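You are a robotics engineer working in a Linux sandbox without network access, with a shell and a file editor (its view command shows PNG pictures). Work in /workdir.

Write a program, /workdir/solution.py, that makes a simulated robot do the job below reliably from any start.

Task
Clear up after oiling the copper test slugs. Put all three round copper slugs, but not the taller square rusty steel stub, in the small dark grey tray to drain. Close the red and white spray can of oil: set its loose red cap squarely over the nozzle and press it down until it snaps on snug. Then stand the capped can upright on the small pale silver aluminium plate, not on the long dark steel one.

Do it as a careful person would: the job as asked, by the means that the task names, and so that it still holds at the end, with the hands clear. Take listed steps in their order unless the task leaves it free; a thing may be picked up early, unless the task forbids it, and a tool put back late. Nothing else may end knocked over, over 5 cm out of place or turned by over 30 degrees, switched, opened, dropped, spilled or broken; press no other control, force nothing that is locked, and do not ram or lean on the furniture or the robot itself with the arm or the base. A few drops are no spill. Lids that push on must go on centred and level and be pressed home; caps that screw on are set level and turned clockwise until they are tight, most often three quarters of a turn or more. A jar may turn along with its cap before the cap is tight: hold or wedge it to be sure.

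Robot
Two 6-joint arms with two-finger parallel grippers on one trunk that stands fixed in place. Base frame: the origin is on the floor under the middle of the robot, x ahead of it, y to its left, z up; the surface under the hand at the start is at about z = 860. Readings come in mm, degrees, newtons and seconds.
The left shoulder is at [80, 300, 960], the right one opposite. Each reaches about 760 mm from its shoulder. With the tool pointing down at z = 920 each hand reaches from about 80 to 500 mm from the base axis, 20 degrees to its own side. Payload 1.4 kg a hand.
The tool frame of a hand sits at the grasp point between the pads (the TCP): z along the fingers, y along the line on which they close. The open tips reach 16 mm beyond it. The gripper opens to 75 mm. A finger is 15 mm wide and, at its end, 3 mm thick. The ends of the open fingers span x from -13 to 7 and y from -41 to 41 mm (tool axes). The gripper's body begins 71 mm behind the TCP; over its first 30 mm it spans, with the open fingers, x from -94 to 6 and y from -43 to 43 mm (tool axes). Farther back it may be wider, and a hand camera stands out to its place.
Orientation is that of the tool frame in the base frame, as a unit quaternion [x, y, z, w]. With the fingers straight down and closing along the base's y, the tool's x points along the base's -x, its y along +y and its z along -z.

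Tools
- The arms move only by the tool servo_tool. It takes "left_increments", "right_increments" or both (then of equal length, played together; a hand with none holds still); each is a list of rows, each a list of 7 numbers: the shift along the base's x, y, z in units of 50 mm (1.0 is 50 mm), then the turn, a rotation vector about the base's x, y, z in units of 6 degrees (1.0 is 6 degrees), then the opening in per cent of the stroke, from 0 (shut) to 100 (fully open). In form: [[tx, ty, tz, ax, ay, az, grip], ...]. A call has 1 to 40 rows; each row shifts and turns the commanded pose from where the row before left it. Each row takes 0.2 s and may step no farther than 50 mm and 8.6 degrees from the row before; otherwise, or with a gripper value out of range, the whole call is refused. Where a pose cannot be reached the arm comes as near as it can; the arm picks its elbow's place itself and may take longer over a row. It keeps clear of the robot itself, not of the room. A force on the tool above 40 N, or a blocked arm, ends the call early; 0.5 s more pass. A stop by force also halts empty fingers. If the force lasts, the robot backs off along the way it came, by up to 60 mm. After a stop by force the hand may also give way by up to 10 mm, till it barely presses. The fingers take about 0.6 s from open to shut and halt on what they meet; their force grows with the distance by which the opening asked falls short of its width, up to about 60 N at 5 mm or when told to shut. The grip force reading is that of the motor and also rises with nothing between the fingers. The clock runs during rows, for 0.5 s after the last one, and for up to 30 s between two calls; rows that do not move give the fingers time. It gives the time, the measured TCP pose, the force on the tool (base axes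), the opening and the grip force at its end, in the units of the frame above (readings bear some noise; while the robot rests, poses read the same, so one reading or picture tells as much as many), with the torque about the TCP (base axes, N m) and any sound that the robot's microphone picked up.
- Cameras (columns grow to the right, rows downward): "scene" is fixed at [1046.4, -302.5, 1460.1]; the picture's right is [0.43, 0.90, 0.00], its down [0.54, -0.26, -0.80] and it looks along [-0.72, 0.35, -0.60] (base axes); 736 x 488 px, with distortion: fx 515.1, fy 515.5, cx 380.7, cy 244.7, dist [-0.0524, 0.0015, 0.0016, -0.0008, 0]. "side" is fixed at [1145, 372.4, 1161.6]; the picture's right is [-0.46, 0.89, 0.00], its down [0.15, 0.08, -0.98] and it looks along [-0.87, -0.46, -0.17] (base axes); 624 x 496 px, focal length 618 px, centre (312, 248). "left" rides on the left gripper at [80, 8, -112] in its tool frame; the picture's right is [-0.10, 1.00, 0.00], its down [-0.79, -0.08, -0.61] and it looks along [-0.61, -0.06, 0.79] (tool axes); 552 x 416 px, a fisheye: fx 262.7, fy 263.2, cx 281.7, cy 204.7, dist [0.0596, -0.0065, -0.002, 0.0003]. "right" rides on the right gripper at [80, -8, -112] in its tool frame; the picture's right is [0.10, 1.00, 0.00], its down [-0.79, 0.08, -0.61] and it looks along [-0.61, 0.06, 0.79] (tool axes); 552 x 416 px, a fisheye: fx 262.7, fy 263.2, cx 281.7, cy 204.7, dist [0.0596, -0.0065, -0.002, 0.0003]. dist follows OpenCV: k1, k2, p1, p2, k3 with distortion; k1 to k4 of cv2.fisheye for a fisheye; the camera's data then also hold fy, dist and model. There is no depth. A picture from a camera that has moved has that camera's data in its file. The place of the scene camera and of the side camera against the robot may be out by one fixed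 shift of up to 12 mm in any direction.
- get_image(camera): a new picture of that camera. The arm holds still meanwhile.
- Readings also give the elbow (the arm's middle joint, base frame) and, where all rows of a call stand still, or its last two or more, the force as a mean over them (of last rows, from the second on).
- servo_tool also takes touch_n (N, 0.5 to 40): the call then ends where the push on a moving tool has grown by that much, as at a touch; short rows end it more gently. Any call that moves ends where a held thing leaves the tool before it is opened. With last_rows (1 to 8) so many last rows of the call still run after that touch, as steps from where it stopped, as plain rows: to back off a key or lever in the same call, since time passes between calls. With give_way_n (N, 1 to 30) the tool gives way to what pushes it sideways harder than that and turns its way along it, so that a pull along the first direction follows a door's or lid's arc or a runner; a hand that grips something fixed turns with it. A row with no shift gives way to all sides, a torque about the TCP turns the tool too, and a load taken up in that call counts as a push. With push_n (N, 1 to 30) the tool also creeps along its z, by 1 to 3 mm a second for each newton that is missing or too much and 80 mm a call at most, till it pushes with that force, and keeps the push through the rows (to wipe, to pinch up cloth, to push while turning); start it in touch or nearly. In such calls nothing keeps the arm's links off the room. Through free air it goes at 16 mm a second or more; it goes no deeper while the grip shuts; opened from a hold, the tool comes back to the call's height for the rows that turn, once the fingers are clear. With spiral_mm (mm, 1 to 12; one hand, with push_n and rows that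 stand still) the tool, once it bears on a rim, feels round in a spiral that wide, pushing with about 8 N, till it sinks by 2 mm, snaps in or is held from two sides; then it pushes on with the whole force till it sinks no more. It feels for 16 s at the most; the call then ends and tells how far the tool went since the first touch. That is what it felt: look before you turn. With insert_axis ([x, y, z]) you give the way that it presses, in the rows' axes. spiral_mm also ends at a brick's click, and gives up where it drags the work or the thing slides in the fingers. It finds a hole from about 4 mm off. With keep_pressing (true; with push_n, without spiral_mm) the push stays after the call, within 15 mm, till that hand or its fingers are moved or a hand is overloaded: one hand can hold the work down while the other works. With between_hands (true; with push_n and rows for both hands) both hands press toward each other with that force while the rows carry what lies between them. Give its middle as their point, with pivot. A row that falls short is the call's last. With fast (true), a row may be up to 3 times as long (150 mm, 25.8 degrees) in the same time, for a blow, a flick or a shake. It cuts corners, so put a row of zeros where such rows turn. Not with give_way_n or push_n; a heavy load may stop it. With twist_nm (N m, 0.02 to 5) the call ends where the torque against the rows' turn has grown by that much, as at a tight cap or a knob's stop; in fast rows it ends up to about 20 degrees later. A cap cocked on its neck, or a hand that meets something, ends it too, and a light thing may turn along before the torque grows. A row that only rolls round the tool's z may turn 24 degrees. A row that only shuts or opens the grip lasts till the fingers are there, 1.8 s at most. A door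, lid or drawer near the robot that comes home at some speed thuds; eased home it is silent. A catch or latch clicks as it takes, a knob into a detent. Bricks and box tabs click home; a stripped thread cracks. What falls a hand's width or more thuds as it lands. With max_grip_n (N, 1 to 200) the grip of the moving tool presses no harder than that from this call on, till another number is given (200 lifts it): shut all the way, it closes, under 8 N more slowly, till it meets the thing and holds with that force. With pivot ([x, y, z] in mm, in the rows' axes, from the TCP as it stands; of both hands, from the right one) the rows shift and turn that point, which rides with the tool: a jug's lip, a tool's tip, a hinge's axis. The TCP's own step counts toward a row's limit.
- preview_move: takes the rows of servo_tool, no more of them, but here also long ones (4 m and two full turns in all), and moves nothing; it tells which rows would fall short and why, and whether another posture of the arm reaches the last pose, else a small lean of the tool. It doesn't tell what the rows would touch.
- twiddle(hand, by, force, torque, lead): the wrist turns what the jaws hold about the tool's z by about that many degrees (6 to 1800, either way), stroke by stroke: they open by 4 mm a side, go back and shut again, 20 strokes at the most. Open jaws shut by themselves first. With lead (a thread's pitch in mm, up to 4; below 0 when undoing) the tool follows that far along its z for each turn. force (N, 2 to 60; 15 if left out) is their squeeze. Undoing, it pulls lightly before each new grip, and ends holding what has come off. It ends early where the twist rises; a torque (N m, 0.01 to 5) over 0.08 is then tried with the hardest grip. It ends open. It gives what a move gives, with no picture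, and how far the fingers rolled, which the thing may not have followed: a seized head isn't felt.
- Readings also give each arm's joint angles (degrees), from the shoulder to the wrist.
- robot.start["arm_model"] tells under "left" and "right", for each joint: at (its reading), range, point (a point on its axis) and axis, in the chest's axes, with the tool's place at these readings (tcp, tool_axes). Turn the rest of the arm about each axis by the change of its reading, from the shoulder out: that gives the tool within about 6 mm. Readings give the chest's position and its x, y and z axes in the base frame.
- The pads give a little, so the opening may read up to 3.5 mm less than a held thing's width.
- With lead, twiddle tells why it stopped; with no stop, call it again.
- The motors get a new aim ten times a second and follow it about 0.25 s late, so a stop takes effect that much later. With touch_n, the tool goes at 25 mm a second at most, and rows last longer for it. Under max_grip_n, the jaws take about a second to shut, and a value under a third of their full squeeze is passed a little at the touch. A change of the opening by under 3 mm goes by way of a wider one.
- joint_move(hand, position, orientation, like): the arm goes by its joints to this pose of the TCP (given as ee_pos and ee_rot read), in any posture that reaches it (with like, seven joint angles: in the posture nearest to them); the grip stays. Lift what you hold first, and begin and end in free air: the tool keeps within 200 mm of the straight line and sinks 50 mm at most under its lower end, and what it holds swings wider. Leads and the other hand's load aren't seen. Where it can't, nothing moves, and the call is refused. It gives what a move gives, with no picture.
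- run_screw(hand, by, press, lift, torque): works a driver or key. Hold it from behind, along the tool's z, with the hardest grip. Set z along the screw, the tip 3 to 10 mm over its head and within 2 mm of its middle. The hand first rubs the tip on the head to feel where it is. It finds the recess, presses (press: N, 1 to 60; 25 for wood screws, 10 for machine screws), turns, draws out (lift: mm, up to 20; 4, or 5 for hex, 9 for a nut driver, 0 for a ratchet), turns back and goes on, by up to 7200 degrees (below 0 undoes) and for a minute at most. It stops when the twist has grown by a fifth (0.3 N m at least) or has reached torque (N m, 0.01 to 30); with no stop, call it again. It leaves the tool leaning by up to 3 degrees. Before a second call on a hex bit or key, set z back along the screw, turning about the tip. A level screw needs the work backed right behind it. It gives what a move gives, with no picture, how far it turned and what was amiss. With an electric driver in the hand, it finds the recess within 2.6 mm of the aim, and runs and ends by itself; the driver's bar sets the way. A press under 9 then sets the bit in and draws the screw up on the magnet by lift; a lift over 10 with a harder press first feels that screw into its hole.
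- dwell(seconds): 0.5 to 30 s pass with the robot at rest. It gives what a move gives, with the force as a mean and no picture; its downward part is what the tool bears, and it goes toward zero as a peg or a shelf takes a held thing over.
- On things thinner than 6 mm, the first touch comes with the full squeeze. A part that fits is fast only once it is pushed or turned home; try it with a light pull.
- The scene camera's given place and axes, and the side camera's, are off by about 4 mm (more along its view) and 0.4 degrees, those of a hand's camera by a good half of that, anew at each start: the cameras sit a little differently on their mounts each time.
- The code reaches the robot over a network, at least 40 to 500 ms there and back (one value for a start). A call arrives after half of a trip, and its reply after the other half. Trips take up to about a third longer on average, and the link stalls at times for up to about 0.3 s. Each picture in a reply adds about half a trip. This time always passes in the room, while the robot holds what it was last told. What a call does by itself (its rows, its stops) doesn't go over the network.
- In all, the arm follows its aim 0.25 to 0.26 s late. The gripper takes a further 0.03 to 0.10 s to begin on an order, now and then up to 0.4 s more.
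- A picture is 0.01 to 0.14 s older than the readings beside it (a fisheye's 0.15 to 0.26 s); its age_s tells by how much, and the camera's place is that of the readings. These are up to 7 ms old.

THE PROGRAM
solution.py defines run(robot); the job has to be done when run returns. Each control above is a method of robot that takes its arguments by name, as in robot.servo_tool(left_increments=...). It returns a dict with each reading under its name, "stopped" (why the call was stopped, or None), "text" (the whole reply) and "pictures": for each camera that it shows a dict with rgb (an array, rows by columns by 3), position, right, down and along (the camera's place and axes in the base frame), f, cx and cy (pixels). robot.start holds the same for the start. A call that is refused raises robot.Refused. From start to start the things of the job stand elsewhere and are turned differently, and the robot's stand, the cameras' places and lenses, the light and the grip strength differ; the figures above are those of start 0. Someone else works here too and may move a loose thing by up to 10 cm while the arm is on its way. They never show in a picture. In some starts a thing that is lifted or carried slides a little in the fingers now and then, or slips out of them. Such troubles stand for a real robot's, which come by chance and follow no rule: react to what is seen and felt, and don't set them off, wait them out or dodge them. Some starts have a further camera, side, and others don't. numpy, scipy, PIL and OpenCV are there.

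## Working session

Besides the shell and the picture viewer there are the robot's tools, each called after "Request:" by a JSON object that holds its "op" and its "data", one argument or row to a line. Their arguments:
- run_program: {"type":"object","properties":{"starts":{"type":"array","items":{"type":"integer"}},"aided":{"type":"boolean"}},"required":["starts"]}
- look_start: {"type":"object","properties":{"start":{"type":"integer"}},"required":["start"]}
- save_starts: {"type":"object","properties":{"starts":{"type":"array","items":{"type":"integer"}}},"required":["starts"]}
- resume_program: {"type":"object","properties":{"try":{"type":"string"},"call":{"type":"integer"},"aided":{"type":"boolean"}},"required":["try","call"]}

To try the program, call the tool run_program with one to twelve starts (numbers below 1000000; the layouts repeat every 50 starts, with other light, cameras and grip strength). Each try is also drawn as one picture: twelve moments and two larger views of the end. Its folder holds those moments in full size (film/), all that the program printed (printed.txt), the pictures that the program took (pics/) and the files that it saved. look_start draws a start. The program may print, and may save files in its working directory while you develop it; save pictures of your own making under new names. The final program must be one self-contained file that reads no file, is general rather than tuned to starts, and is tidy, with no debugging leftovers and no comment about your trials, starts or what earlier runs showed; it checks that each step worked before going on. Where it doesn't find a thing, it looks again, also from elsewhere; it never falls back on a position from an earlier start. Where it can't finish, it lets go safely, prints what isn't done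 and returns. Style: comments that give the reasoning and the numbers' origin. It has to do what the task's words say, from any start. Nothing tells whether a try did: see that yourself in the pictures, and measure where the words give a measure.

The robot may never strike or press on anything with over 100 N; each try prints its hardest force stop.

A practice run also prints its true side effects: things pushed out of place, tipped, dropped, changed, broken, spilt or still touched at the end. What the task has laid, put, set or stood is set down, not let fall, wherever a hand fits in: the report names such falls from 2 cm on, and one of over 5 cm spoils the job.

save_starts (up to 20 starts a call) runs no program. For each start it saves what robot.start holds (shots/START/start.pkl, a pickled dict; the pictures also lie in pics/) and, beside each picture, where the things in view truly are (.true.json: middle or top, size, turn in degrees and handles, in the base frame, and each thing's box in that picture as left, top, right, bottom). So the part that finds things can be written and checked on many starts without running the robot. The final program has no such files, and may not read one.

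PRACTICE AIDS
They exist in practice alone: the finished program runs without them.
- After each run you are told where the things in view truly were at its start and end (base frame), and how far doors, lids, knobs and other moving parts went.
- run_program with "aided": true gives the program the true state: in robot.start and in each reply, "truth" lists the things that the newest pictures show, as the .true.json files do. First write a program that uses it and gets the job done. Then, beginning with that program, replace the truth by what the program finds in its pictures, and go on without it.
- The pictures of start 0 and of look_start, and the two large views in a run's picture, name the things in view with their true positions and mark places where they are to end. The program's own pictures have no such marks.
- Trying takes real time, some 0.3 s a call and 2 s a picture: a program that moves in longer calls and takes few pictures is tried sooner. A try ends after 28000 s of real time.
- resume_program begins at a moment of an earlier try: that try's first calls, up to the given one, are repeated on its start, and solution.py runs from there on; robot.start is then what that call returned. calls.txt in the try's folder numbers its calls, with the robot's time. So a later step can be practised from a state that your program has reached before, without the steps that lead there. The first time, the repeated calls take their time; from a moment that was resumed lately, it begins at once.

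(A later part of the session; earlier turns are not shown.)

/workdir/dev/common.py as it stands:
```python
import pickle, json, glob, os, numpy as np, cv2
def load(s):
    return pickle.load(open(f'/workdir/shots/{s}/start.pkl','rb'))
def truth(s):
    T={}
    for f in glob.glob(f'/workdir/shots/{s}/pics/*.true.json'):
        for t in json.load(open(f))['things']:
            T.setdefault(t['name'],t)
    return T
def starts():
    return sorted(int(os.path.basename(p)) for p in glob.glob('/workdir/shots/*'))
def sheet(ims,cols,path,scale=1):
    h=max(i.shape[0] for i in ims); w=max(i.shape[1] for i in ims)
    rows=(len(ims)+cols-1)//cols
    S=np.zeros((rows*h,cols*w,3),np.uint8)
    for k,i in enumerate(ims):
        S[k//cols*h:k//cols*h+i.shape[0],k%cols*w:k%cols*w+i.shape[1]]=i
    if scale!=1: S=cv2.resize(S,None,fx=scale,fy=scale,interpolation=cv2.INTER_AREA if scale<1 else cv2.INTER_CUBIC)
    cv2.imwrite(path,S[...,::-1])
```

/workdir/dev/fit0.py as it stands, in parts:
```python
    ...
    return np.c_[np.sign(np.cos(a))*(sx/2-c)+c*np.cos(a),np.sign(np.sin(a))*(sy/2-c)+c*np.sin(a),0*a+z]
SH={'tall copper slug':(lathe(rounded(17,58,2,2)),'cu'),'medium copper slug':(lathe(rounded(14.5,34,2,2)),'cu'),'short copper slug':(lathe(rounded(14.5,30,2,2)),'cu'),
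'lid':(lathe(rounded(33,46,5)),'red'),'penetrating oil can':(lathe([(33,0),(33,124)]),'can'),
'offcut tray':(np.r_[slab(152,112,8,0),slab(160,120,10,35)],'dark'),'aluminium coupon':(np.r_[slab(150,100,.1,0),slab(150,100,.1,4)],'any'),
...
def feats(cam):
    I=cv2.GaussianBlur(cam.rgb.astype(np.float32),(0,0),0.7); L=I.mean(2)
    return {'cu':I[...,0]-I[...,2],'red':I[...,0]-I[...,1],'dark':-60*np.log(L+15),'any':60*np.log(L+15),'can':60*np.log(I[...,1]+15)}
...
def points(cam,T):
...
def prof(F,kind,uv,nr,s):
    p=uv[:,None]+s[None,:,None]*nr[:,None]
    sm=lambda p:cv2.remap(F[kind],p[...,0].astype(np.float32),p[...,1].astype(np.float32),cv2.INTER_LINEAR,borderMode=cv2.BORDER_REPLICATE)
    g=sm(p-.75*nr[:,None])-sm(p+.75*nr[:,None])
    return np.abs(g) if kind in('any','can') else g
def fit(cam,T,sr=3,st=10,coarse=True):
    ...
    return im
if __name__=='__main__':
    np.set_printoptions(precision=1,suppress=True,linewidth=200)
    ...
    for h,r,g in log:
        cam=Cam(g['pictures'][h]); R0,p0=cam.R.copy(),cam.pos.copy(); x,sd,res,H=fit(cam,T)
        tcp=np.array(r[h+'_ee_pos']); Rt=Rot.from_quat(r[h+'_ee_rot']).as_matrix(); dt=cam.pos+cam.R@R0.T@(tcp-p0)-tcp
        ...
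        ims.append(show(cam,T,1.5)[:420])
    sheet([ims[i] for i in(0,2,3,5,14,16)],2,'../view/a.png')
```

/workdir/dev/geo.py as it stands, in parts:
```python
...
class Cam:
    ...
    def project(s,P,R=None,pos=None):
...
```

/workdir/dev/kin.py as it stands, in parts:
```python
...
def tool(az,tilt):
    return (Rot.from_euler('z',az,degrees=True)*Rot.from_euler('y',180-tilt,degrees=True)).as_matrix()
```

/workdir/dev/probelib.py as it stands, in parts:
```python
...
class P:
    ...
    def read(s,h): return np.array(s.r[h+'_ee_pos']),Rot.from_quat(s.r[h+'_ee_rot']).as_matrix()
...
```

Request:
{"op": "save_starts", "data": {
  "starts": [50,51,52,53,54,55,56,57,58,59,60,61,62,63,64,65,66,67,68,69]
}}

```text
shots/50: start.pkl, pics/000_scene.true.json, pics/000_right.true.json, pics/000_left.true.json, pics/000_side.true.json
shots/51: start.pkl, pics/000_scene.true.json, pics/000_right.true.json, pics/000_left.true.json, pics/000_side.true.json
shots/52: start.pkl, pics/000_scene.true.json, pics/000_right.true.json, pics/000_left.true.json, pics/000_side.true.json
shots/53: start.pkl, pics/000_scene.true.json, pics/000_right.true.json, pics/000_left.true.json, pics/000_side.true.json
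shots/54: start.pkl, pics/000_scene.true.json, pics/000_right.true.json, pics/000_left.true.json, pics/000_side.true.json
shots/55: start.pkl, pics/000_scene.true.json, pics/000_right.true.json, pics/000_left.true.json, pics/000_side.true.json
shots/56: start.pkl, pics/000_scene.true.json, pics/000_right.true.json, pics/000_left.true.json, pics/000_side.true.json
shots/57: start.pkl, pics/000_scene.true.json, pics/000_right.true.json, pics/000_left.true.json, pics/000_side.true.json
shots/58: start.pkl, pics/000_scene.true.json, pics/000_right.true.json, pics/000_left.true.json, pics/000_side.true.json
shots/59: start.pkl, pics/000_scene.true.json, pics/000_right.true.json, pics/000_left.true.json, pics/000_side.true.json
shots/60: start.pkl, pics/000_scene.true.json, pics/000_right.true.json, pics/000_left.true.json, pics/000_side.true.json
shots/61: start.pkl, pics/000_scene.true.json, pics/000_right.true.json, pics/000_left.true.json, pics/000_side.true.json
shots/62: start.pkl, pics/000_scene.true.json, pics/000_right.true.json, pics/000_left.true.json, pics/000_side.true.json
shots/63: start.pkl, pics/000_scene.true.json, pics/000_right.true.json, pics/000_left.true.json, pics/000_side.true.json
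shots/64: start.pkl, pics/000_scene.true.json, pics/000_right.true.json, pics/000_left.true.json, pics/000_side.true.json
shots/65: start.pkl, pics/000_scene.true.json, pics/000_right.true.json, pics/000_left.true.json, pics/000_side.true.json
shots/66: start.pkl, pics/000_scene.true.json, pics/000_right.true.json, pics/000_left.true.json, pics/000_side.true.json
shots/67: start.pkl, pics/000_scene.true.json, pics/000_right.true.json, pics/000_left.true.json, pics/000_side.true.json
shots/68: start.pkl, pics/000_scene.true.json, pics/000_right.true.json, pics/000_left.true.json, pics/000_side.true.json
shots/69: start.pkl, pics/000_scene.true.json, pics/000_right.true.json, pics/000_left.true.json, pics/000_side.true.json
```

Request:
{"op": "save_starts", "data": {
  "starts": [120,121,122,123,124,125,126,127,128,129,130,131,132,133,134,135,136,137,138,139]
}}

```text
shots/120: start.pkl, pics/000_scene.true.json, pics/000_right.true.json, pics/000_left.true.json, pics/000_side.true.json
shots/121: start.pkl, pics/000_scene.true.json, pics/000_right.true.json, pics/000_left.true.json, pics/000_side.true.json
shots/122: start.pkl, pics/000_scene.true.json, pics/000_right.true.json, pics/000_left.true.json, pics/000_side.true.json
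shots/123: start.pkl, pics/000_scene.true.json, pics/000_right.true.json, pics/000_left.true.json, pics/000_side.true.json
shots/124: start.pkl, pics/000_scene.true.json, pics/000_right.true.json, pics/000_left.true.json, pics/000_side.true.json
shots/125: start.pkl, pics/000_scene.true.json, pics/000_right.true.json, pics/000_left.true.json, pics/000_side.true.json
shots/126: start.pkl, pics/000_scene.true.json, pics/000_right.true.json, pics/000_left.true.json, pics/000_side.true.json
shots/127: start.pkl, pics/000_scene.true.json, pics/000_right.true.json, pics/000_left.true.json, pics/000_side.true.json
shots/128: start.pkl, pics/000_scene.true.json, pics/000_right.true.json, pics/000_left.true.json, pics/000_side.true.json
shots/129: start.pkl, pics/000_scene.true.json, pics/000_right.true.json, pics/000_left.true.json, pics/000_side.true.json
shots/130: start.pkl, pics/000_scene.true.json, pics/000_right.true.json, pics/000_left.true.json, pics/000_side.true.json
shots/131: start.pkl, pics/000_scene.true.json, pics/000_right.true.json, pics/000_left.true.json, pics/000_side.true.json
shots/132: start.pkl, pics/000_scene.true.json, pics/000_right.true.json, pics/000_left.true.json, pics/000_side.true.json
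shots/133: start.pkl, pics/000_scene.true.json, pics/000_right.true.json, pics/000_left.true.json, pics/000_side.true.json
shots/134: start.pkl, pics/000_scene.true.json, pics/000_right.true.json, pics/000_left.true.json, pics/000_side.true.json
shots/135: start.pkl, pics/000_scene.true.json, pics/000_right.true.json, pics/000_left.true.json, pics/000_side.true.json
shots/136: start.pkl, pics/000_scene.true.json, pics/000_right.true.json, pics/000_left.true.json, pics/000_side.true.json
shots/137: start.pkl, pics/000_scene.true.json, pics/000_right.true.json, pics/000_left.true.json, pics/000_side.true.json
shots/138: start.pkl, pics/000_scene.true.json, pics/000_right.true.json, pics/000_left.true.json, pics/000_side.true.json
shots/139: start.pkl, pics/000_scene.true.json, pics/000_right.true.json, pics/000_left.true.json, pics/000_side.true.json
```

```bash
cd /workdir/dev; cat > shapes.py <<'E'
from fit0 import *
np.set_printoptions(precision=2,suppress=True,linewidth=200)
acc={};cols={};prof_={};X=[];cams={}
for s in starts():
    d=load(s);T=truth(s)
    for c in('scene','side'):
        if c not in d['pictures']: print('no side',s); continue
        cam=Cam(d['pictures'][c]); x,sd,res,H=fit(cam,T,sr=.6,st=8); X.append(x); cams[s,c]=(cam.pos,cam.R)
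        for n,r in res.items():
            acc.setdefault(n,[]).append(np.median(r)*np.linalg.norm(np.array(T[n]['centre'])-cam.pos)/cam.f[0])
        # side view of each thing on the plane through its axis
        if c=='side' and cam.pos[2]<1260:
          for n,w,hh in(('penetrating oil can',45,180),('lid',45,180),('tall copper slug',45,180)):
            p=np.r_[T[n]['centre'][:2],860]; u=cam.pos-p;u[2]=0;u/=np.linalg.norm(u);v=np.cross([0,0,1],u)
            a,z=np.meshgrid(np.arange(-w,w,.25),np.arange(hh,-10,-.25)); r=T[n]['size'][0]/2
            for k,fr in enumerate((0*a,np.sqrt(np.maximum(r*r-a*a,0)))):
                uv=cam.project(p+a[...,None]*v+fr[...,None]*u+z[...,None]*[0,0,1]).astype(np.float32)
                prof_.setdefault((n,k),[]).append(cv2.remap(cam.rgb,uv[...,0],uv[...,1],cv2.INTER_CUBIC))
pickle.dump(cams,open('fixedcams.pkl','wb'))
print(np.std(X,0),np.mean(X,0))
for n,a in acc.items(): print(n,np.median(a),np.std(a))
ims=[]
for k in [('penetrating oil can',0),('penetrating oil can',1),('lid',1),('tall copper slug',1)]:
    im=np.median(prof_[k],0).astype(np.uint8)
    for z in range(0,180,10): cv2.line(im,(0,(180-z)*4),(25,(180-z)*4),(0,255,0)); cv2.putText(im,str(z),(0,(180-z)*4-2),0,.35,(255,255,0))
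    for a in range(-40,41,10): cv2.line(im,((a+45)*4,0),((a+45)*4,20),(0,255,0))
    ims.append(im)
sheet(ims,4,'../view/a.png')
E
time python3 shapes.py
```

```text
[5.58 5.47 5.2  0.28 0.27 0.31] [ 3.22 -0.04 -0.35  0.08  0.01  0.03]
lid -1.0082367978240212 0.3836525295988079
aluminium coupon -0.460675718367512 0.3782543322657831
penetrating oil can -0.6636738917177574 0.5987403698887319
offcut tray -1.2826581540249926 0.5864144539815324
medium copper slug -0.7308326852187539 0.38013371190111717
rusty steel stub -0.44941586920276466 0.32148194367742133
short copper slug -0.7568389275742755 0.3670855400046655
tall copper slug -0.6906071174108173 0.40207960886176985
steel plate -0.030638640274528166 0.19988713169346745
real	0m28.642s
user	0m23.066s
sys	0m5.476s
```

View /workdir/view/a.png

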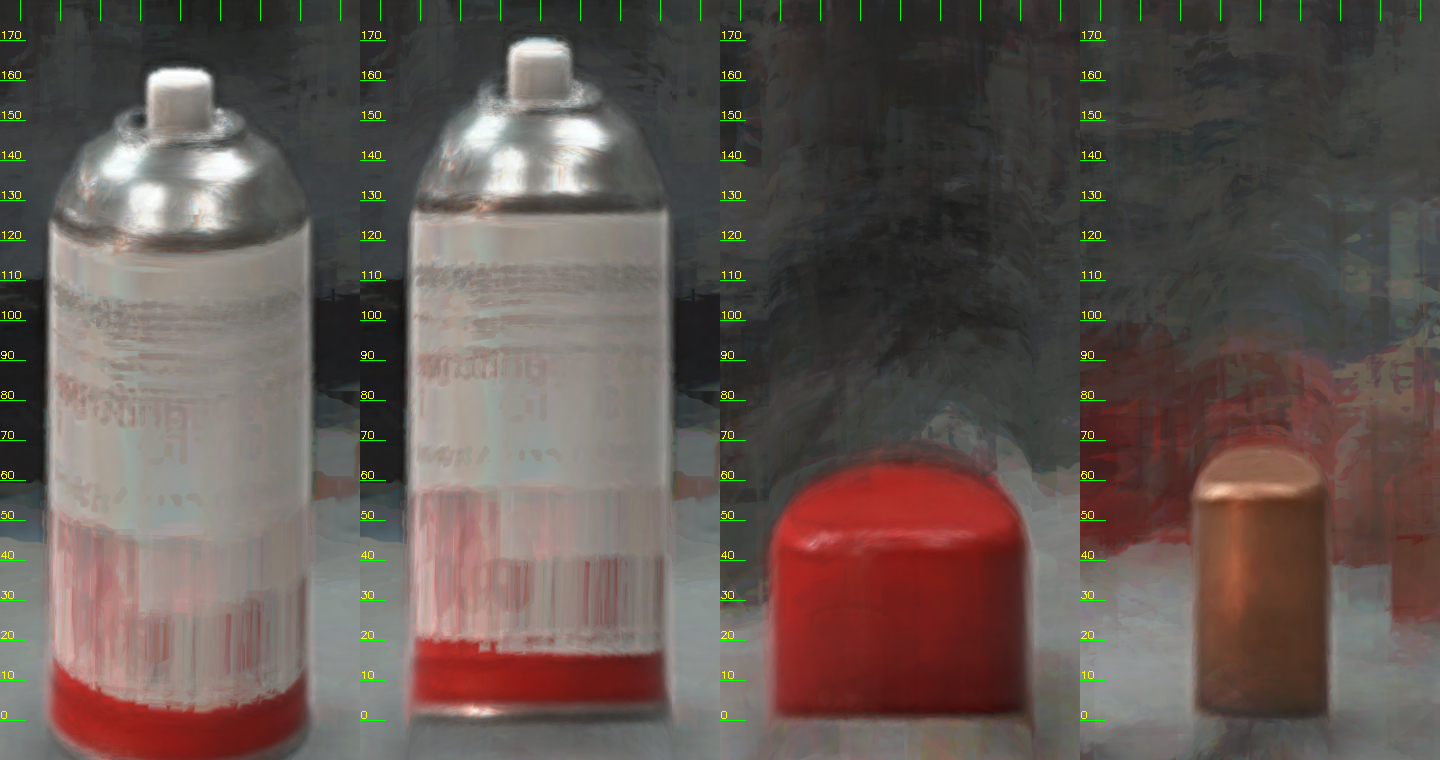

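```bash
cd /workdir/dev; cat > cols.py <<'E'
from fit0 import *
np.set_printoptions(precision=2,suppress=True,linewidth=200)
cams=pickle.load(open('fixedcams.pkl','rb')); D={}
for s in starts():
    d=load(s);T=truth(s)
    for c in('scene',):
        cam=Cam(d['pictures'][c]); cam.pos,cam.R=cams[s,c]
        I=cv2.GaussianBlur(cam.rgb.astype(np.float32),(0,0),1)
        sm=lambda uv:cv2.remap(I,uv[None,:,0].astype(np.float32),uv[None,:,1].astype(np.float32),cv2.INTER_LINEAR)[0]
        g=np.stack(np.meshgrid(np.arange(480,760,10),np.arange(-350,350,10),[860]),-1).reshape(-1,3); b=sm(cam.project(g)); b=b[b.sum(1)>30]
        w=np.median(b/b.mean(1,keepdims=True),0); I/=w.astype(np.float32); L=np.percentile(b.mean(1),60)
        D.setdefault('bench',[]).append(np.c_[b/w,0*b[:,0]+L,0*b[:,0]+1])
        for n,Q,uv,nr in points(cam,T):
            if len(uv)<20: continue
            m=uv.mean(0); x=np.concatenate([sm(m+(uv-m)*k) for k in(.3,.55,.8)]); x=x[x.sum(1)>10]; o=sm(uv+5*nr).mean(1)
            D.setdefault(n,[]).append(np.c_[x,0*x[:,0]+L,0*x[:,0]+np.median(x.mean(1))/np.median(o)])
for n,x in D.items():
    x=np.concatenate(x);R,G,B,L,k=x.T;q=[2,15,50,85,98]
    print('%-20s'%n,'sat',np.percentile((R-B)/(R+10),q),'hue',np.percentile((G-B)/(np.abs(R-B)+3),q),'rel',np.percentile(x[:,:3].mean(1)/L,q),'loc',np.percentile(k,q))
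ims=[]
for h in('left','right'):
    A=np.array([load(s)['pictures'][h]['rgb'] for s in starts()]); ims.append(cv2.resize((255*(np.median(A,0)/255)**.6).astype(np.uint8)[140:416,90:490],None,fx=2,fy=2,interpolation=cv2.INTER_CUBIC))
    d=load(0);cam=Cam(d['pictures'][h]);p=np.array(d[h+'_ee_pos']);R=Rot.from_quat(d[h+'_ee_rot']).as_matrix()
    cv=[]
    for sg in(-1,1):
        cv+=[np.linspace([7,sg*37.5,16],[6,sg*37.5,-71],10),np.array([[7,sg*37.5,16],[-8,sg*37.5,16],[-8,sg*40.5,16],[7,sg*40.5,16],[7,sg*37.5,16]]),np.linspace([7,sg*40.5,16],[6,sg*61,-71],10)]
    for c in cv:
        uv=(cam.project(c@R.T+p)-[90,140]+.5)*2-.5; cv2.polylines(ims[-1],[np.round(uv*16).astype(np.int32)],False,(0,255,0),1,cv2.LINE_AA,4)
    print(h,[(((np.array(e['pictures'][h]['position'])-e[h+'_ee_pos'])@Rot.from_quat(e[h+'_ee_rot']).as_matrix()).round(1)) for e in map(load,range(3))])
sheet(ims,2,'../view/a.png')
E
python3 cols.py
```

```text
bench                sat [-0.13 -0.03 -0.    0.06  0.46] hue [-0.82 -0.31  0.02  0.25  0.52] rel [0.3  0.62 0.93 1.17 1.39] loc [1. 1. 1. 1. 1.]
offcut tray          sat [-0.19 -0.14 -0.08 -0.01  0.09] hue [-0.47 -0.37 -0.31 -0.17  0.16] rel [0.25 0.4  0.7  0.83 0.95] loc [0.7  0.8  0.89 0.97 1.12]
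penetrating oil can  sat [-0.03  0.03  0.1   0.39  0.71] hue [-0.29  0.03  0.21  0.32  0.43] rel [0.33 0.6  0.88 1.15 1.64] loc [0.71 0.84 0.93 1.12 1.44]
steel plate          sat [0.03 0.04 0.07 0.09 0.11] hue [-0.02  0.09  0.16  0.24  0.3 ] rel [0.66 0.7  0.76 0.83 0.89] loc [0.65 0.69 0.71 0.78 0.81]
medium copper slug   sat [0.27 0.35 0.43 0.48 0.51] hue [0.26 0.29 0.31 0.33 0.35] rel [0.34 0.42 0.7  1.2  1.49] loc [0.39 0.51 0.7  0.9  1.26]
rusty steel stub     sat [-0.11 -0.01  0.23  0.28  0.3 ] hue [-0.63 -0.28  0.29  0.36  0.4 ] rel [0.24 0.28 0.62 1.15 1.8 ] loc [0.31 0.35 0.73 0.86 1.55]
tall copper slug     sat [0.31 0.38 0.44 0.49 0.53] hue [0.25 0.28 0.3  0.32 0.34] rel [0.32 0.41 0.58 1.   1.39] loc [0.42 0.46 0.61 0.78 0.97]
lid                  sat [0.04 0.54 0.67 0.74 0.78] hue [-0.16  0.    0.02  0.03  0.04] rel [0.21 0.35 0.59 0.78 1.18] loc [0.52 0.57 0.66 0.76 0.94]
aluminium coupon     sat [-0.03 -0.02 -0.01  0.01  0.04] hue [-1.12 -0.89 -0.7  -0.38 -0.09] rel [1.   1.15 1.27 1.39 1.48] loc [1.08 1.17 1.24 1.29 1.36]
short copper slug    sat [0.28 0.35 0.42 0.48 0.51] hue [0.26 0.29 0.31 0.33 0.35] rel [0.33 0.42 0.72 1.14 1.52] loc [0.43 0.53 0.74 0.89 1.19]
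left [array([  80.1,    9.8, -110.5]), array([  78.6,    9.1, -111.1]), array([  79.7,    9.3, -111.2])]
right [array([  79.1,   -7.5, -112.7]), array([  79.1,   -7.9, -112.5]), array([  79.2,   -7.8, -112.4])]
```

View /workdir/view/a.png

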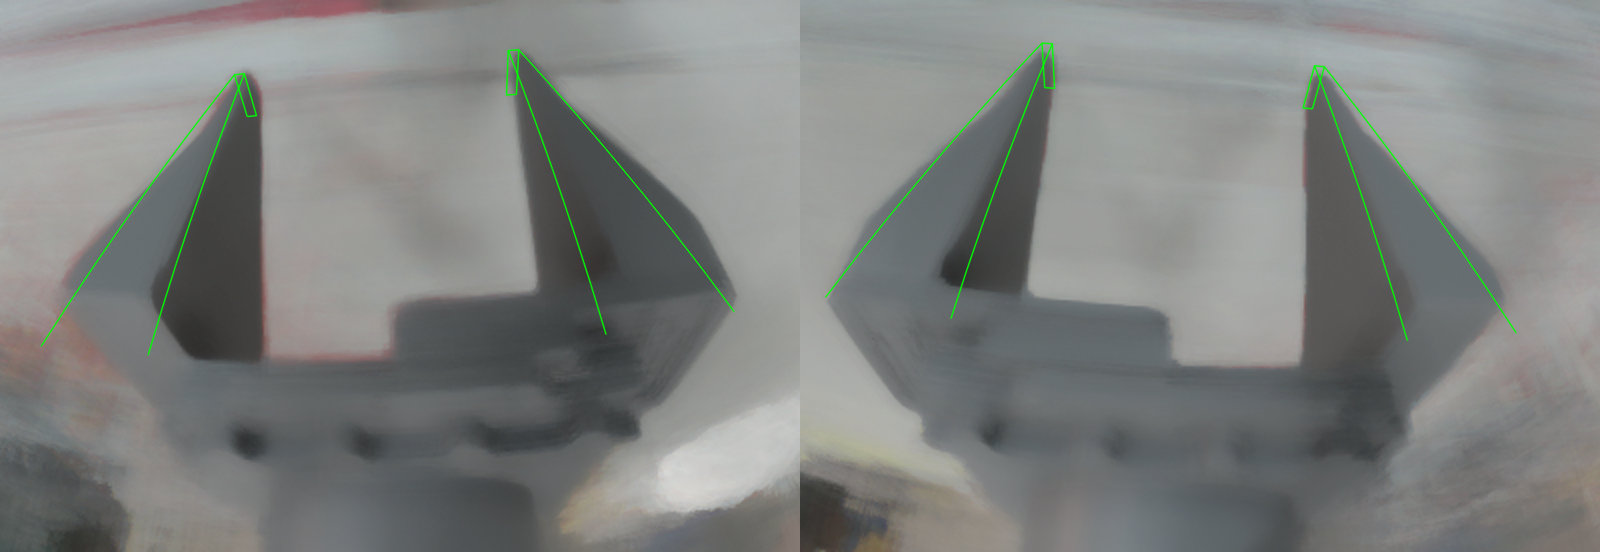

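```bash
cd /workdir/dev; cat > mount.py <<'E'
from fit0 import *
np.set_printoptions(precision=2,suppress=True,linewidth=200)
for h in('left','right'):
    O=[]
    for s in starts():
        d=load(s);cam=Cam(d['pictures'][h]);p=np.array(d[h+'_ee_pos']);R=Rot.from_quat(d[h+'_ee_rot']).as_matrix()
        F=feats(cam); o=[]
        for sg in(-1,1):
            # far inner edge, outer edge, tip
            for a,b,dirn in (([-14,sg*37.5,4],[-24,sg*37.5,-22],[0,-sg,0]),([7,sg*41.5,8],[7,sg*43.5,0],[0,sg,0])):
                Q=np.linspace(a,b,12); uv=cam.project(Q@R.T+p); nr=cam.project((Q+dirn)@R.T+p)-uv; k=np.linalg.norm(nr,axis=1); nr/=k[:,None]
                t=np.arange(-12,12,.1); e=prof(F,'dark',uv,nr,t).mean(0); o.append(t[e.argmax()]/k.mean()*dirn[1])
        I=F['dark']; tips=[]
        for sg in(-1,1):
            uv=cam.project(np.array([7,sg*38.5,16])@R.T+p); u,v=uv.round().astype(int); W=I[v-12:v+14,u-10:u+11]; row=W.max(1); tips.append(v-12+.5+np.diff(row).argmax()-uv[1])
        O.append(o+tips+list((cam.pos-p)@R)+list(Rot.from_matrix(R.T@cam.R).as_euler('xyz',degrees=True)))
    O=np.array(O);m=np.median(O,0);print(h,m,'\n  sd',1.48*np.median(abs(O-m),0)); print(O[:6,:9]); print(np.corrcoef((O[:,0]+O[:,2])/2,O[:,7])[0,1])
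E
python3 mount.py
```

```text
left [   1.29    2.43   -0.96   -1.      0.48    1.26   79.51    8.04 -111.06  -37.74    0.     95.6 ] 
  sd [1.81 3.79 1.87 2.77 3.79 3.1  1.72 1.63 0.24 0.07 0.08 0.06]
[[   4.01    4.67    2.21    1.29    2.98    2.87   80.15    9.81 -110.47]
 [   2.76    6.98   -0.28   -1.78    2.11    4.54   78.59    9.13 -111.11]
 [   0.41   -2.69    0.44    2.22   -4.66   -4.27   79.69    9.32 -111.18]
 [   1.68    3.96   -0.89   -2.88    5.98    6.53   78.59    6.08 -111.03]
 [  -2.21   -6.67   -1.44   -0.87    2.37   -0.15   78.65    6.34 -111.07]
 [   1.05    2.99   -1.49   -3.35    6.51    4.92   77.99    7.26 -111.21]]
0.599365396336751
right [  -0.03    2.19   -1.44   -2.48    2.45    2.97   79.44   -7.74 -112.7   -37.73   -0.01   84.39] 
  sd [1.69 2.71 1.7  2.29 4.37 3.64 0.42 0.29 0.19 0.06 0.06 0.07]
[[   2.51    5.35   -1.18   -3.85    8.21    7.96   79.14   -7.52 -112.7 ]
 [   1.28    5.18   -1.12   -5.37    1.82    2.25   79.13   -7.93 -112.53]
 [  -0.11    2.07   -3.53   -5.3     7.06    6.61   79.18   -7.8  -112.4 ]
 [  -1.12   -0.82   -0.83   -0.41    1.42    2.92   79.68   -7.97 -112.76]
 [  -1.12    2.52   -2.9    -6.98    3.81    3.25   80.04   -8.06 -112.93]
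 [  -1.17    1.04   -2.12   -3.97    7.08    6.37   79.41   -8.04 -112.47]]
0.35970040191679276
```

```bash
cd /workdir/dev; cat > finger.py <<'E'
from fit0 import *
np.set_printoptions(precision=1,suppress=True,linewidth=200)
st,log=pickle.load(open('../runs/003_start0/log.pkl','rb'))
for h,r,g in log[::3]:
    cam=Cam(g['pictures'][h]);R=Rot.from_quat(r[h+'_ee_rot']).as_matrix();print(h,(cam.pos-r[h+'_ee_pos'])@R,end=' ')
print()
for h,y in(('left',8),('right',-8)):
    A=np.array([load(s)['pictures'][h]['rgb'] for s in starts()]).astype(np.float32).mean(3); A/=np.median(A[:,180:260,250:320],axis=(1,2))[:,None,None]
    # rank-wise median of silhouettes
    I=np.median(A,0).astype(np.float32)
    d=load(0);cam=Cam(d['pictures'][h]);R=Rot.from_quat(d[h+'_ee_rot']).as_matrix(); cam.R=Rot.from_euler('xyz',[-37.73,0,90+.7*y],degrees=True).as_matrix(); cam.pos=np.array([80,y,-112.])
    F={'dark':-cv2.GaussianBlur(I,(0,0),.7)}
    for sg in(-1,1):
        o=[]
        for z in (12,8,0,-10,-20,-30,-40,-50):
            x=np.arange(-70,5,.1); uv=cam.project(np.c_[x,0*x+sg*37.5,0*x+z]).astype(np.float32); v=cv2.remap(I,uv[None,:,0],uv[None,:,1],cv2.INTER_LINEAR)[0]
            o.append(x[np.flatnonzero(v>(v[-40]+1)/2)[-1]] if (v>(v[-40]+1)/2).any() else np.nan)
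        print(h,sg,'far edge x',np.array(o)); o=[]
        for z in (14,12,8,0,-10,-20,-30,-40,-50,-60):
            yy=np.arange(38,75,.1); uv=cam.project(np.c_[0*yy+7,sg*yy,0*yy+z]).astype(np.float32); v=cv2.remap(cv2.GaussianBlur(I,(0,0),.8),uv[None,:,0],uv[None,:,1],cv2.INTER_CUBIC)[0]
            o.append(yy[5+(v[10:]-v[:-10]).argmax()])
        print(h,sg,'outer y',np.array(o))
        z=np.arange(5,25,.1); uv=cam.project(np.c_[0*z+6,0*z+sg*38.5,z]).astype(np.float32); v=cv2.remap(I,uv[None,:,0],uv[None,:,1],cv2.INTER_CUBIC)[0]; print('tip',z[5+(v[10:]-v[:-10]).argmax()])
E
python3 finger.py
```

```text
left [  79.8    9.7 -110.9] left [  81.2    9.3 -112.1] left [  80.9    9.6 -112.5] left [  81.1    9.3 -111.7] right [  78.9   -7.4 -112.9] right [  78.9   -7.8 -112.5] right [  78.8   -7.6 -112.3] right [  78.9   -7.2 -112.6] 
left -1 far edge x [ -7.9 -10.8 -17.7 -24.7 -32.2 -39.3 -46.6   nan]
left -1 outer y [41.3 40.9 41.8 43.2 45.3 48.3 52.4 56.8 62.4 42.2]
tip 15.999999999999961
left 1 far edge x [ -8.8 -11.2 -16.7 -22.7 -28.7 -34.8   nan   nan]
left 1 outer y [39.7 39.9 40.7 42.  44.1 48.1 52.4 56.  59.8 60.1]
tip 14.699999999999966
right -1 far edge x [ -6.5  -8.8 -15.  -21.2 -24.3 -30.2   nan   nan]
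right -1 outer y [41.6 41.3 42.1 45.4 45.6 48.6 52.7 56.7 60.9 42.9]
tip 13.699999999999969
right 1 far edge x [-10.1 -15.5 -21.3 -25.5 -32.4 -40.1 -47.7   nan]
right 1 outer y [40.4 40.  41.  41.8 43.6 48.1 51.6 55.7 60.  61.8]
tip 15.299999999999963
```

```bash
mkdir -p /workdir/dev/src; cd /workdir/dev/src; cat > 1_geometry.py <<'E'
"""Clear up after oiling: the slugs go into the tray, the cap onto the can, the can onto the plate.

Three facts about the robot shape this program:

* A hand is truly some degrees and up to 15 mm away from where it is read.  So every
  picture is fitted to models of the things, and one Kalman filter corrects the hands,
  the fixed cameras and the things together (Scene).
* With the fingers straight down the arms reach neither the top of the can nor the far
  half of the bench.  So the hands lean forward, and a search chooses the arm, lean and
  heading that keep the hand, its camera and the wrist clear of everything (Planner).
* The joints are soft, the wrist most of all.  So a weight is carried, and the cap is
  pressed, by commanding each joint ahead by its torque over its stiffness (Arm).

Units: mm, degrees, N.  Poses are 4 x 4 matrices in the base frame.
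"""
import copy
from collections import namedtuple

import cv2
import numpy as np
from numpy.linalg import inv, norm
from scipy.spatial.transform import Rotation

# ---------------------------------------------------------------- poses

BENCH = 860.0  # height of the bench top, from the task
X, Y, Z = np.eye(3)


def shift(offset):
    offset = np.asarray(offset, float)
    pose = np.tile(np.eye(4), offset.shape[:-1] + (1, 1))
    pose[..., :3, 3] = offset
    return pose


def turn(rotvec):
    rotvec = np.asarray(rotvec, float)
    pose = np.tile(np.eye(4), rotvec.shape[:-1] + (1, 1))
    matrices = Rotation.from_rotvec(rotvec.reshape(-1, 3), degrees=True).as_matrix()
    pose[..., :3, :3] = matrices.reshape(rotvec.shape[:-1] + (3, 3))
    return pose


def about(axis, degrees):
    return turn(np.multiply.outer(degrees, axis))


def place(pose):
    return pose[..., :3, 3]


def apply(pose, points):
    return points @ np.swapaxes(pose[..., :3, :3], -1, -2) + place(pose)[..., None, :]


def moved(pose, step):
    """The pose shifted by step[:3] and turned about its own origin by step[3:] (base axes)."""
    step = np.asarray(step, float)
    return shift(place(pose) + step[..., :3]) @ turn(step[..., 3:]) @ shift(-place(pose)) @ pose


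def difference(start, end):
    """The step for which moved(start, step) is end."""
    rotation = Rotation.from_matrix(end[..., :3, :3] @ np.swapaxes(start[..., :3, :3], -1, -2))
    return np.concatenate([place(end) - place(start), rotation.as_rotvec(degrees=True)], -1)


def tool_pose(point, heading, lean):
    """Jaws closing level; the fingers lean from straight down toward the heading."""
    return shift(point) @ about(Z, heading) @ about(Y, 180 - np.asarray(lean, float))


def heading_of(pose):
    return np.degrees(np.arctan2(-pose[..., 0, 1], pose[..., 1, 1]))


def tilt_of(pose):
    return np.degrees(np.arccos(np.clip(pose[..., 2, 2], -1, 1)))


def grid(*axes):
    return np.stack(np.meshgrid(*axes, indexing="ij"), -1).reshape(-1, len(axes)).astype(float)


def ramp(value, zero, one):
    return np.clip((value - zero) / (one - zero), 0, 1)


# ---------------------------------------------------------------- the things


def lathe(*profile):
    """Points on the rings (radius, height) of a round thing."""
    angle = np.radians(np.arange(0, 360, 5))
    return np.concatenate([np.c_[r * np.cos(angle), r * np.sin(angle), 0 * angle + z]
                           for r, z in profile])


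def rounded(radius, foot, top, fillet):
    """A cylinder with a rounded top edge."""
    return lathe((radius, foot), *[(radius - fillet + fillet * np.cos(a),
                                    top - fillet + fillet * np.sin(a))
                                   for a in np.radians([0, 22, 45, 68, 90])])


def block(corner, *levels):
    """Points on the round-cornered rectangles (length, width, height) of a square thing."""
    angle = np.radians(np.arange(7.5, 360, 15))
    way = np.c_[np.cos(angle), np.sin(angle)]
    return np.concatenate([np.c_[np.sign(way) * (np.array([a, b]) / 2 - corner) + corner * way,
                                 0 * angle + z] for a, b, z in levels])


class Shape:
    """A model with its origin under its middle.  Parts are (look, points of a convex hull)."""

    def __init__(self, size, parts, weight=0.0, wall=0.0):
        self.radius = size[0] / 2 if len(size) == 2 else None  # None for square things
        self.half = np.array([size[0], size[-2], size[-1]]) / 2
        self.height, self.parts, self.weight, self.wall = size[-1], parts, weight, wall
        # Points all over the surface, 5 to 7 mm apart, for masks and for clearances.
        counts = np.ceil(self.half / 3.5).astype(int) + 1
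        points = grid(*[np.linspace(-h, h, n) for h, n in zip(self.half, counts)])
        points[:, 2] += self.half[2]
        reach = np.maximum(norm(points[:, :2], axis=1, keepdims=True), 1e-9)
        if self.radius:
            points[:, :2] *= np.minimum(1, self.radius / reach)
        self.skin = points[np.abs(self.distance(points)) < 1]

    def distance(self, points):
        """Signed distance to the solid; for a tray, to its walls."""
        if self.radius:
            side = np.hypot(points[..., 0], points[..., 1]) - self.radius
        else:
            a, b = np.abs(points[..., 0]) - self.half[0], np.abs(points[..., 1]) - self.half[1]
            side = np.hypot(np.maximum(a, 0), np.maximum(b, 0)) + np.minimum(np.maximum(a, b), 0)
        if self.wall:
            side = np.maximum(side, -side - self.wall)
        end = np.abs(points[..., 2] - self.half[2]) - self.half[2]
        return (np.hypot(np.maximum(side, 0), np.maximum(end, 0))
                + np.minimum(np.maximum(side, end), 0))


def slug_shape(diameter, height):
    # Solid copper weighs 8.96 g/ccm; the edges are rounded by about 2 mm.
    weight = np.pi * diameter ** 2 / 4 * height * 8.96e-6 * 9.81
    return Shape((diameter, height), [("copper", rounded(diameter / 2 - 0.3, 0.8, height, 2))],
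                 weight)


# Sizes as measured on the things.  The two small slugs are 30 and 34 mm tall, which the
# fixed cameras can hardly tell apart, so one model serves for both.
TALL_SLUG, SMALL_SLUG = slug_shape(34, 58), slug_shape(29, 32)
LABEL_FOOT, LABEL_TOP = 4.0, 126.5  # the can's label; a red band runs round its lowest 13 mm
CAP_SEAT = 130.0  # height of the cap's rim on the can when it is home
LABEL = ("label", lathe((32.5, LABEL_FOOT), (32.5, LABEL_TOP)))
CAP = Shape((66, 46), [("red", rounded(32.5, 0, 45.5, 5))], 0.2)
CAN = Shape((66, 162), [LABEL], 2.5)
CAPPED_CAN = Shape((66, 176), [LABEL, ("red", CAP.parts[0][1] + CAP_SEAT * Z)], 2.7)
STUB = Shape((32, 32, 112), [("rust", block(1, (31.5, 31.5, 0), (31.5, 31.5, 112)))])
TRAY = Shape((160, 120, 35), [("tray", block(9, (151, 111, 0), (158.5, 118.5, 35)))], wall=5)
PLATE = Shape((150, 100, 4), [("plate", block(0.1, (150, 100, 0), (150, 100, 4)))])
TRAY_FLOOR = 2.0


class Body:
    """Anything whose pose is estimated.  A held thing's pose is kept relative to the hand."""

    def __init__(self, name, pose=None):
        self.name, self.local, self.holder = name, pose, None

    @property
    def pose(self):
        return self.local if self.holder is None else self.holder.pose @ self.local

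    @pose.setter
    def pose(self, pose):
        self.local = pose if self.holder is None else inv(self.holder.pose) @ pose


class Thing(Body):
    def __init__(self, name, shape):
        super().__init__(name)
        self.shape = shape
        self.doubted = False  # the newest pictures show its place, but not the thing

    @property
    def known(self):
        return self.local is not None

    @property
    def middle(self):
        return place(self.pose) + self.shape.half[2] * self.pose[:3, 2]

    def at(self, pose):
        """A copy that stands elsewhere."""
        other = copy.copy(self)
        other.holder, other.local = None, pose
        return other

    def distance(self, points):
        return self.shape.distance((points - place(self.pose)) @ self.pose[:3, :3])

    def covers(self, point, margin):
        """Whether a point lies over this square thing, at least margin inside its edge."""
        local = (point - place(self.pose)) @ self.pose[:3, :3]
        return np.all(np.abs(local[..., :2]) < self.shape.half[:2] - margin, -1)

    def spheres(self):
        return apply(self.pose, self.shape.skin), np.full(len(self.shape.skin), 4.0)


E
cat > 2_arm.py <<'E'
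# ---------------------------------------------------------------- the arms

# The chain as robot.start["arm_model"] gives it, with angles counted from a straight, upright
# arm: base yaw, shoulder, elbow, wrist pitch, wrist yaw, roll.
SHOULDER_OUT, UPPER_ARM, FOREARM, WRIST = 20.0, 264.0, 252.2, 74.0
WRIST_TO_TCP = np.array([44.0, 0.0, 166.5])
JOINT_AXES = np.array([Z, Y, Y, Y, X, Z])
# The joints' ranges less 4 degrees.  The elbow stays bent, as a straight one jerks.
JOINT_LOW = np.array([-140, -84, 14, -70, -84, -114])
JOINT_HIGH = np.array([140, 114, 157, 98, 84, 114])
STIFFNESS = np.array([80, 80, 80, 10, 10, 10])  # N m/rad: read force against joint lag
FULL_OPENING = 75.0

# A finger as the hand camera shows it: tool z, x of its far edge, thickness.  The near edge
# runs straight along x = 7.
FINGER = np.array([[15, -6, 3], [12, -8.3, 3], [0, -17.5, 5], [-10, -23.5, 7.2], [-20, -30, 10.8],
                   [-30, -36.5, 14.8], [-50, -55, 23.3], [-71, -85, 24]])[::-1]


def finger_spheres():
    """Spheres (x, y, z, r) that fill one finger and touch its pad at y = 0."""
    spheres, z = [], 13.0
    while z > -72:
        far, thickness = (np.interp(z, FINGER[:, 0], FINGER[:, i]) for i in (1, 2))
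        r = max(thickness / 2, 2.5)
        count = int((7 - far - 2 * r) / (1.4 * r)) + 2
        spheres += [(x, r, z, r) for x in np.linspace(7 - r, far + r, count)]
        z -= 1.3 * r
    return np.array(spheres)


def rod(start, end, radius, count):
    return np.c_[np.linspace(start, end, count), np.full(count, radius)]


FINGER_SPHERES = finger_spheres()
# The gripper's body as the task gives it, and the motor behind it as the pictures show it.
BODY_SPHERES = np.vstack([np.c_[grid(np.linspace(-80, -8, 5), np.linspace(-32, 32, 5), [-86]),
                                np.full(25, 16)], rod([-44, 0, -120], [-44, 0, -166], 32, 3)])
# Upper arm, forearm and wrist link, each in the frame of the joint before it.
LINK_SPHERES = {1: rod(-60 * Z, UPPER_ARM * Z, 50, 9), 2: rod(-25 * X, FOREARM * Z, 42, 9),
                3: np.vstack([rod(0 * Z, WRIST * Z, 38, 3), [-45, 0, WRIST, 40]])}


class Interrupted(Exception):
    """The robot ended a move early."""


class Arm(Body):
    """One arm.  Its pose is the estimate of where the tool truly is."""

    def __init__(self, robot, name):
        super().__init__(name)
        self.robot, self.side = robot, 1 if name == "left" else -1
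        self.base = np.array([60.0, 300.0 * self.side, 960.0])
        self.reply = robot.start
        self.reading = self.command = self.aim = self.pose = self.read_pose()
        self.seen_from = self.reading  # the reading at the last picture
        self.mount = inv(self.reading) @ camera_pose(robot.start["pictures"][name])
        self.grip = self.opening / FULL_OPENING * 100
        self.push = 0.0  # the upward force that the command is ahead by
        self.trim = np.zeros(3)  # level offset of the command that makes up for friction
        self.held = None
        self.sounds = []

    def read_pose(self):
        rotation = Rotation.from_quat(self.reply[self.name + "_ee_rot"])
        return shift(self.reply[self.name + "_ee_pos"]) @ turn(rotation.as_rotvec(degrees=True))

    @property
    def opening(self):
        return self.reply[self.name + "_opening"]

    # ---- kinematics

    def joints(self, poses):
        """Joint angles for tool poses, and how many degrees they stay inside their ranges."""
        wrist = place(poses) - poses[..., :3, :3] @ WRIST_TO_TCP - self.base
        yaw = np.arctan2(wrist[..., 1], wrist[..., 0])
        axes = about(Z, -np.degrees(yaw)) @ poses
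        pitch = np.arctan2(axes[..., 0, 2], axes[..., 2, 2]) % (2 * np.pi)
        out = np.hypot(wrist[..., 0], wrist[..., 1]) - SHOULDER_OUT - WRIST * np.sin(pitch)
        up = wrist[..., 2] - WRIST * np.cos(pitch)
        cosine = (out ** 2 + up ** 2 - UPPER_ARM ** 2 - FOREARM ** 2) / (2 * UPPER_ARM * FOREARM)
        elbow = np.arccos(np.clip(cosine, -1, 1))
        shoulder = np.arctan2(out, up) - np.arctan2(FOREARM * np.sin(elbow),
                                                    UPPER_ARM + FOREARM * np.cos(elbow))
        angles = np.degrees(np.stack([yaw, shoulder, elbow, pitch - shoulder - elbow,
                                      -np.arcsin(np.clip(axes[..., 1, 2], -1, 1)),
                                      np.arctan2(axes[..., 1, 0], axes[..., 1, 1])], -1))
        return angles, np.minimum(angles - JOINT_LOW, JOINT_HIGH - angles).min(-1)

    def frames(self, angles):
        """The frames of the six joints, and last that of the tool."""
        offsets = [self.base, SHOULDER_OUT * X, UPPER_ARM * Z, FOREARM * Z, WRIST * Z, 0 * Z]
        frames = [np.eye(4)]
        for i, offset in enumerate(offsets):
            frames.append(frames[-1] @ shift(offset) @ about(JOINT_AXES[i], angles[..., i]))
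        return frames[1:] + [frames[-1] @ shift(WRIST_TO_TCP)]

    def pushing(self, pose, force):
        """The command under which the tool stays at the pose and pushes upward with the force.

        Merely aiming lower would bend the soft wrist alone, and so shove the tool forward.
        """
        angles = self.joints(pose)[0]
        *joints, tool = self.frames(angles)
        levers = np.array([np.cross(frame[:3, :3] @ axis, place(tool) - place(frame))[2] / 1000
                           for frame, axis in zip(joints, JOINT_AXES)])
        return pose @ inv(tool) @ self.frames(angles + np.degrees(levers * force / STIFFNESS))[-1]

    def finger_spheres(self, poses, opening):
        one = FINGER_SPHERES[:, :3] + opening / 2 * Y
        return apply(poses, np.vstack([one, one * [1, -1, 1]])), np.tile(FINGER_SPHERES[:, 3], 2)

    def other_spheres(self, poses, camera=True):
        """The gripper's body, the links and the hand camera: a 22 mm cube on a rod."""
        hand = BODY_SPHERES
        if camera:
            middle = place(self.mount) - 10 * self.mount[:3, 2]
            hand = np.vstack([hand, rod([-15, 0, -128], middle, 7, 10), [*middle, 17]])
        frames = self.frames(self.joints(poses)[0])
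        groups = [(poses, hand)] + [(frames[i], link) for i, link in LINK_SPHERES.items()]
        return (np.concatenate([apply(frame, group[:, :3]) for frame, group in groups], -2),
                np.concatenate([group[:, 3] for _, group in groups]))

    # ---- motion

    def to_reading(self, poses):
        """What the arm will read when the tool is truly at these poses."""
        return poses @ inv(self.pose) @ self.reading

    def note(self, reply):
        self.reply = reply
        reading = self.read_pose()
        self.pose, self.reading = self.pose @ inv(self.reading) @ reading, reading
        if reply.get("heard"):
            self.sounds.append(str(reply["heard"]))

    def send(self, commands, rest, **options):
        """Play command poses, one a row, and then some rows at rest."""
        rows, last = [], self.command
        for command in commands:
            step = difference(last, command)
            # A row may step 50 mm and 8.6 degrees, given in units of 50 mm and 6 degrees.
            count = int(max(norm(step[:3]) / 48, norm(step[3:]) / 8)) + 1
            rows += [[*(step[:3] / 50 / count), *(step[3:] / 6 / count), self.grip]] * count
            last = command
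        rows += [[0.0] * 6 + [self.grip]] * rest
        for first in range(0, len(rows), 40):
            part = [[float(value) for value in row] for row in rows[first:first + 40]]
            self.note(self.robot.servo_tool(**{self.name + "_increments": part}, **options))
            if self.reply["stopped"]:
                # After a stop the robot takes the measured pose as its command.
                self.command = self.aim = self.reading
                self.push, self.trim = 0.0, np.zeros(3)
                raise Interrupted(self.reply["stopped"])
        self.command = last

    def go(self, poses, speed=150.0, push=None, rest=1):
        """Take the true tool through the poses in straight lines, easing in and out.

        The upward push changes evenly on the way to the one given.
        """
        aims, knots = [self.aim, *self.to_reading(np.reshape(poses, (-1, 4, 4)))], [0.0]
        steps = [difference(a, b) for a, b in zip(aims, aims[1:])]
        push = self.push if push is None else push
        for step in steps:  # a degree counts as 5 mm, the way that the wrist goes with it
            knots.append(knots[-1] + max(norm(step[:3]), 5 * norm(step[3:]), 1e-6))
        if knots[-1] > 100:  # a trim holds only near where it was found
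            self.trim = np.zeros(3)
        # Rows last 0.2 s; easing makes the fastest of them 1.5 times the mean.
        count = int(max(1.5 * knots[-1] / (0.2 * speed), abs(push - self.push) / 1.5)) + 1
        commands = []
        for share in np.arange(1, count + 1) / count:
            way = knots[-1] * share ** 2 * (3 - 2 * share)
            i = min(np.searchsorted(knots, way), len(steps)) - 1
            aim = moved(aims[i], steps[i] * (way - knots[i]) / (knots[i + 1] - knots[i]))
            commands.append(shift(self.trim) @ self.pushing(aim, self.push + share * (push - self.push)))
        self.send(commands, rest)
        self.aim, self.push = aims[-1], push

    @property
    def target(self):
        """The true pose that the arm was last sent to."""
        return self.aim @ inv(self.reading) @ self.pose

    def centre(self, tolerance=1.0):
        """Work off the level part of the lag that friction leaves.

        The height is left alone: the shoulder sticks and slips by about 6 mm either way.
        """
        for _ in range(3):
            lag = (place(self.aim) - place(self.reading)) * [1, 1, 0]
            if norm(lag) < tolerance:
                break
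            self.trim = np.clip(self.trim + 0.8 * lag, -8, 8)
            self.go(self.target)

    def set_opening(self, width, **options):
        self.grip = float(np.clip(width / FULL_OPENING * 100, 0, 100))
        self.send([], 5, **options)


E
cat > 3_view.py <<'E'
# ---------------------------------------------------------------- pictures

# For each look: the plane in which its outline shows, the step there that counts as a clear
# edge, and whether the thing may be lighter or darker than what is behind it.
EDGES = {"copper": ("orange", 12, False), "red": ("red", 20, False), "tray": ("dark", 7, False),
         "rust": ("dark", 7, True), "plate": ("dark", 5, True), "label": ("dark", 5, True)}
Outline = namedtuple("Outline", "look points normals marks")


def camera_pose(picture):
    pose = shift(picture["position"])
    axes = np.array([picture["right"], picture["down"], picture["along"]]).T
    pose[:3, :3] = Rotation.from_matrix(axes).as_matrix()
    return pose


def sample(plane, pixels):
    flat = np.asarray(pixels, np.float32).reshape(-1, pixels.shape[-2], 2)
    values = cv2.remap(plane, flat, None, cv2.INTER_LINEAR, borderMode=cv2.BORDER_REPLICATE)
    return values.reshape(pixels.shape[:-1] + plane.shape[2:])


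class View:
    """A picture, and the body (a hand or a fixed camera) that it was taken from."""

    def __init__(self, picture, body, mount):
        self.body, self.mount = body, mount
        self.focal = np.array([picture["f"], picture.get("fy", picture["f"])])
        self.centre = np.array([picture["cx"], picture["cy"]])
        self.fisheye = picture.get("model") == "fisheye"
        self.lens = np.r_[picture.get("dist", []), np.zeros(5)]
        self.rgb = picture["rgb"]
        self.height, self.width = self.rgb.shape[:2]
        self.slopes, self.depths = {}, {}
        self.read_colours()

    def read_colours(self):
        rgb = cv2.GaussianBlur(self.rgb.astype(np.float32), (0, 0), 0.7)
        # The bench is grey: its median colour gives the white balance and the light level.
        pixels = self.project(grid(np.arange(450, 800, 10), np.arange(-400, 400, 10), [BENCH]))
        pixels = pixels[self.inside(pixels)]
        bench = sample(rgb, pixels) if len(pixels) > 50 else rgb[::8, ::8].reshape(-1, 3)
        bench = bench[bench.mean(1) >= np.percentile(bench.mean(1), 30)] + 1
        r, g, b = np.moveaxis(rgb / np.median(bench / bench.mean(1, keepdims=True), 0), 2, 0)
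        light = (r + g + b) / 3 / np.median(bench.mean(1))
        self.planes = {"orange": r - b, "red": r - g, "dark": -60 * np.log(g + 15)}
        # Measured ranges of warmth and hue: copper 0.27 to 0.53 and 0.25 to 0.35, the cap over
        # 0.5 and about 0, rust 0.15 to 0.3 and 0.3 to 0.4.  Tray and plate are grey; the tray has
        # under 0.9 of the bench's light, the aluminium 1.0 to 1.5, the steel plate about 0.75.
        warmth, hue = (r - b) / (r + 10), (g - b) / (np.abs(r - b) + 3)
        brown, grey = ramp(hue, 0.12, 0.2) * ramp(hue, 0.52, 0.42), ramp(warmth, 0.2, 0.08)
        self.colours = {
            "copper": ramp(warmth, 0.2, 0.34) * brown,
            "red": ramp(warmth, 0.2, 0.45) * ramp(hue, 0.2, 0.1),
            "rust": 0.4 + 0.6 * ramp(warmth, 0.08, 0.18) * ramp(warmth, 0.42, 0.32) * brown,
            "label": ramp(warmth, 0.4, 0.2) * ramp(light, 0.25, 0.5),
            "tray": grey * ramp(light, 1.3, 0.85),
            "plate": grey * ramp(light, 0.65, 0.95)}

    @property
    def pose(self):
        return self.body.pose @ self.mount

    def project(self, points, pose=None):
        pose = self.pose if pose is None else pose
        x, y, z = np.moveaxis((points - place(pose)[..., None, :]) @ pose[..., :3, :3], -1, 0)
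        k = self.lens
        if self.fisheye:
            across = np.hypot(x, y) + 1e-9
            angle = np.minimum(np.arctan2(across, z), 1.6)
            a2 = angle * angle
            gain = angle * (1 + a2 * (k[0] + a2 * (k[1] + a2 * (k[2] + a2 * k[3])))) / across
            u, v = x * gain, y * gain
        else:
            x, y = x / np.maximum(z, 1), y / np.maximum(z, 1)
            r2 = np.minimum(x * x + y * y, 2)
            gain = 1 + r2 * (k[0] + r2 * (k[1] + r2 * k[4]))
            u = x * gain + 2 * k[2] * x * y + k[3] * (r2 + 2 * x * x)
            v = y * gain + 2 * k[3] * x * y + k[2] * (r2 + 2 * y * y)
        return np.stack([u, v], -1) * self.focal + self.centre

    def inside(self, pixels):
        u, v = pixels[..., 0], pixels[..., 1]
        inside = (u > 3) & (v > 3) & (u < self.width - 4) & (v < self.height - 4)
        if self.fisheye:  # its picture is black beyond about 1.1 focal lengths
            inside &= np.hypot(u - self.centre[0], v - self.centre[1]) < 1.08 * self.focal[0]
        return inside

    def shade(self, name, points, radii):
        """Note how far away a solid is in each pixel that it covers, at half resolution."""
        ranges = norm(points - place(self.pose), axis=1)
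        pixels = np.clip(self.project(points) / 2, -999, 999).round().astype(int)
        sizes = np.ceil(self.focal[0] / 2 * radii / np.maximum(ranges, radii)).astype(int)
        ahead = (points - place(self.pose)) @ self.pose[:3, 2] > 0
        depth = np.full(((self.height + 1) // 2, (self.width + 1) // 2), np.inf, np.float32)
        for i in np.argsort(-ranges):
            if ahead[i]:
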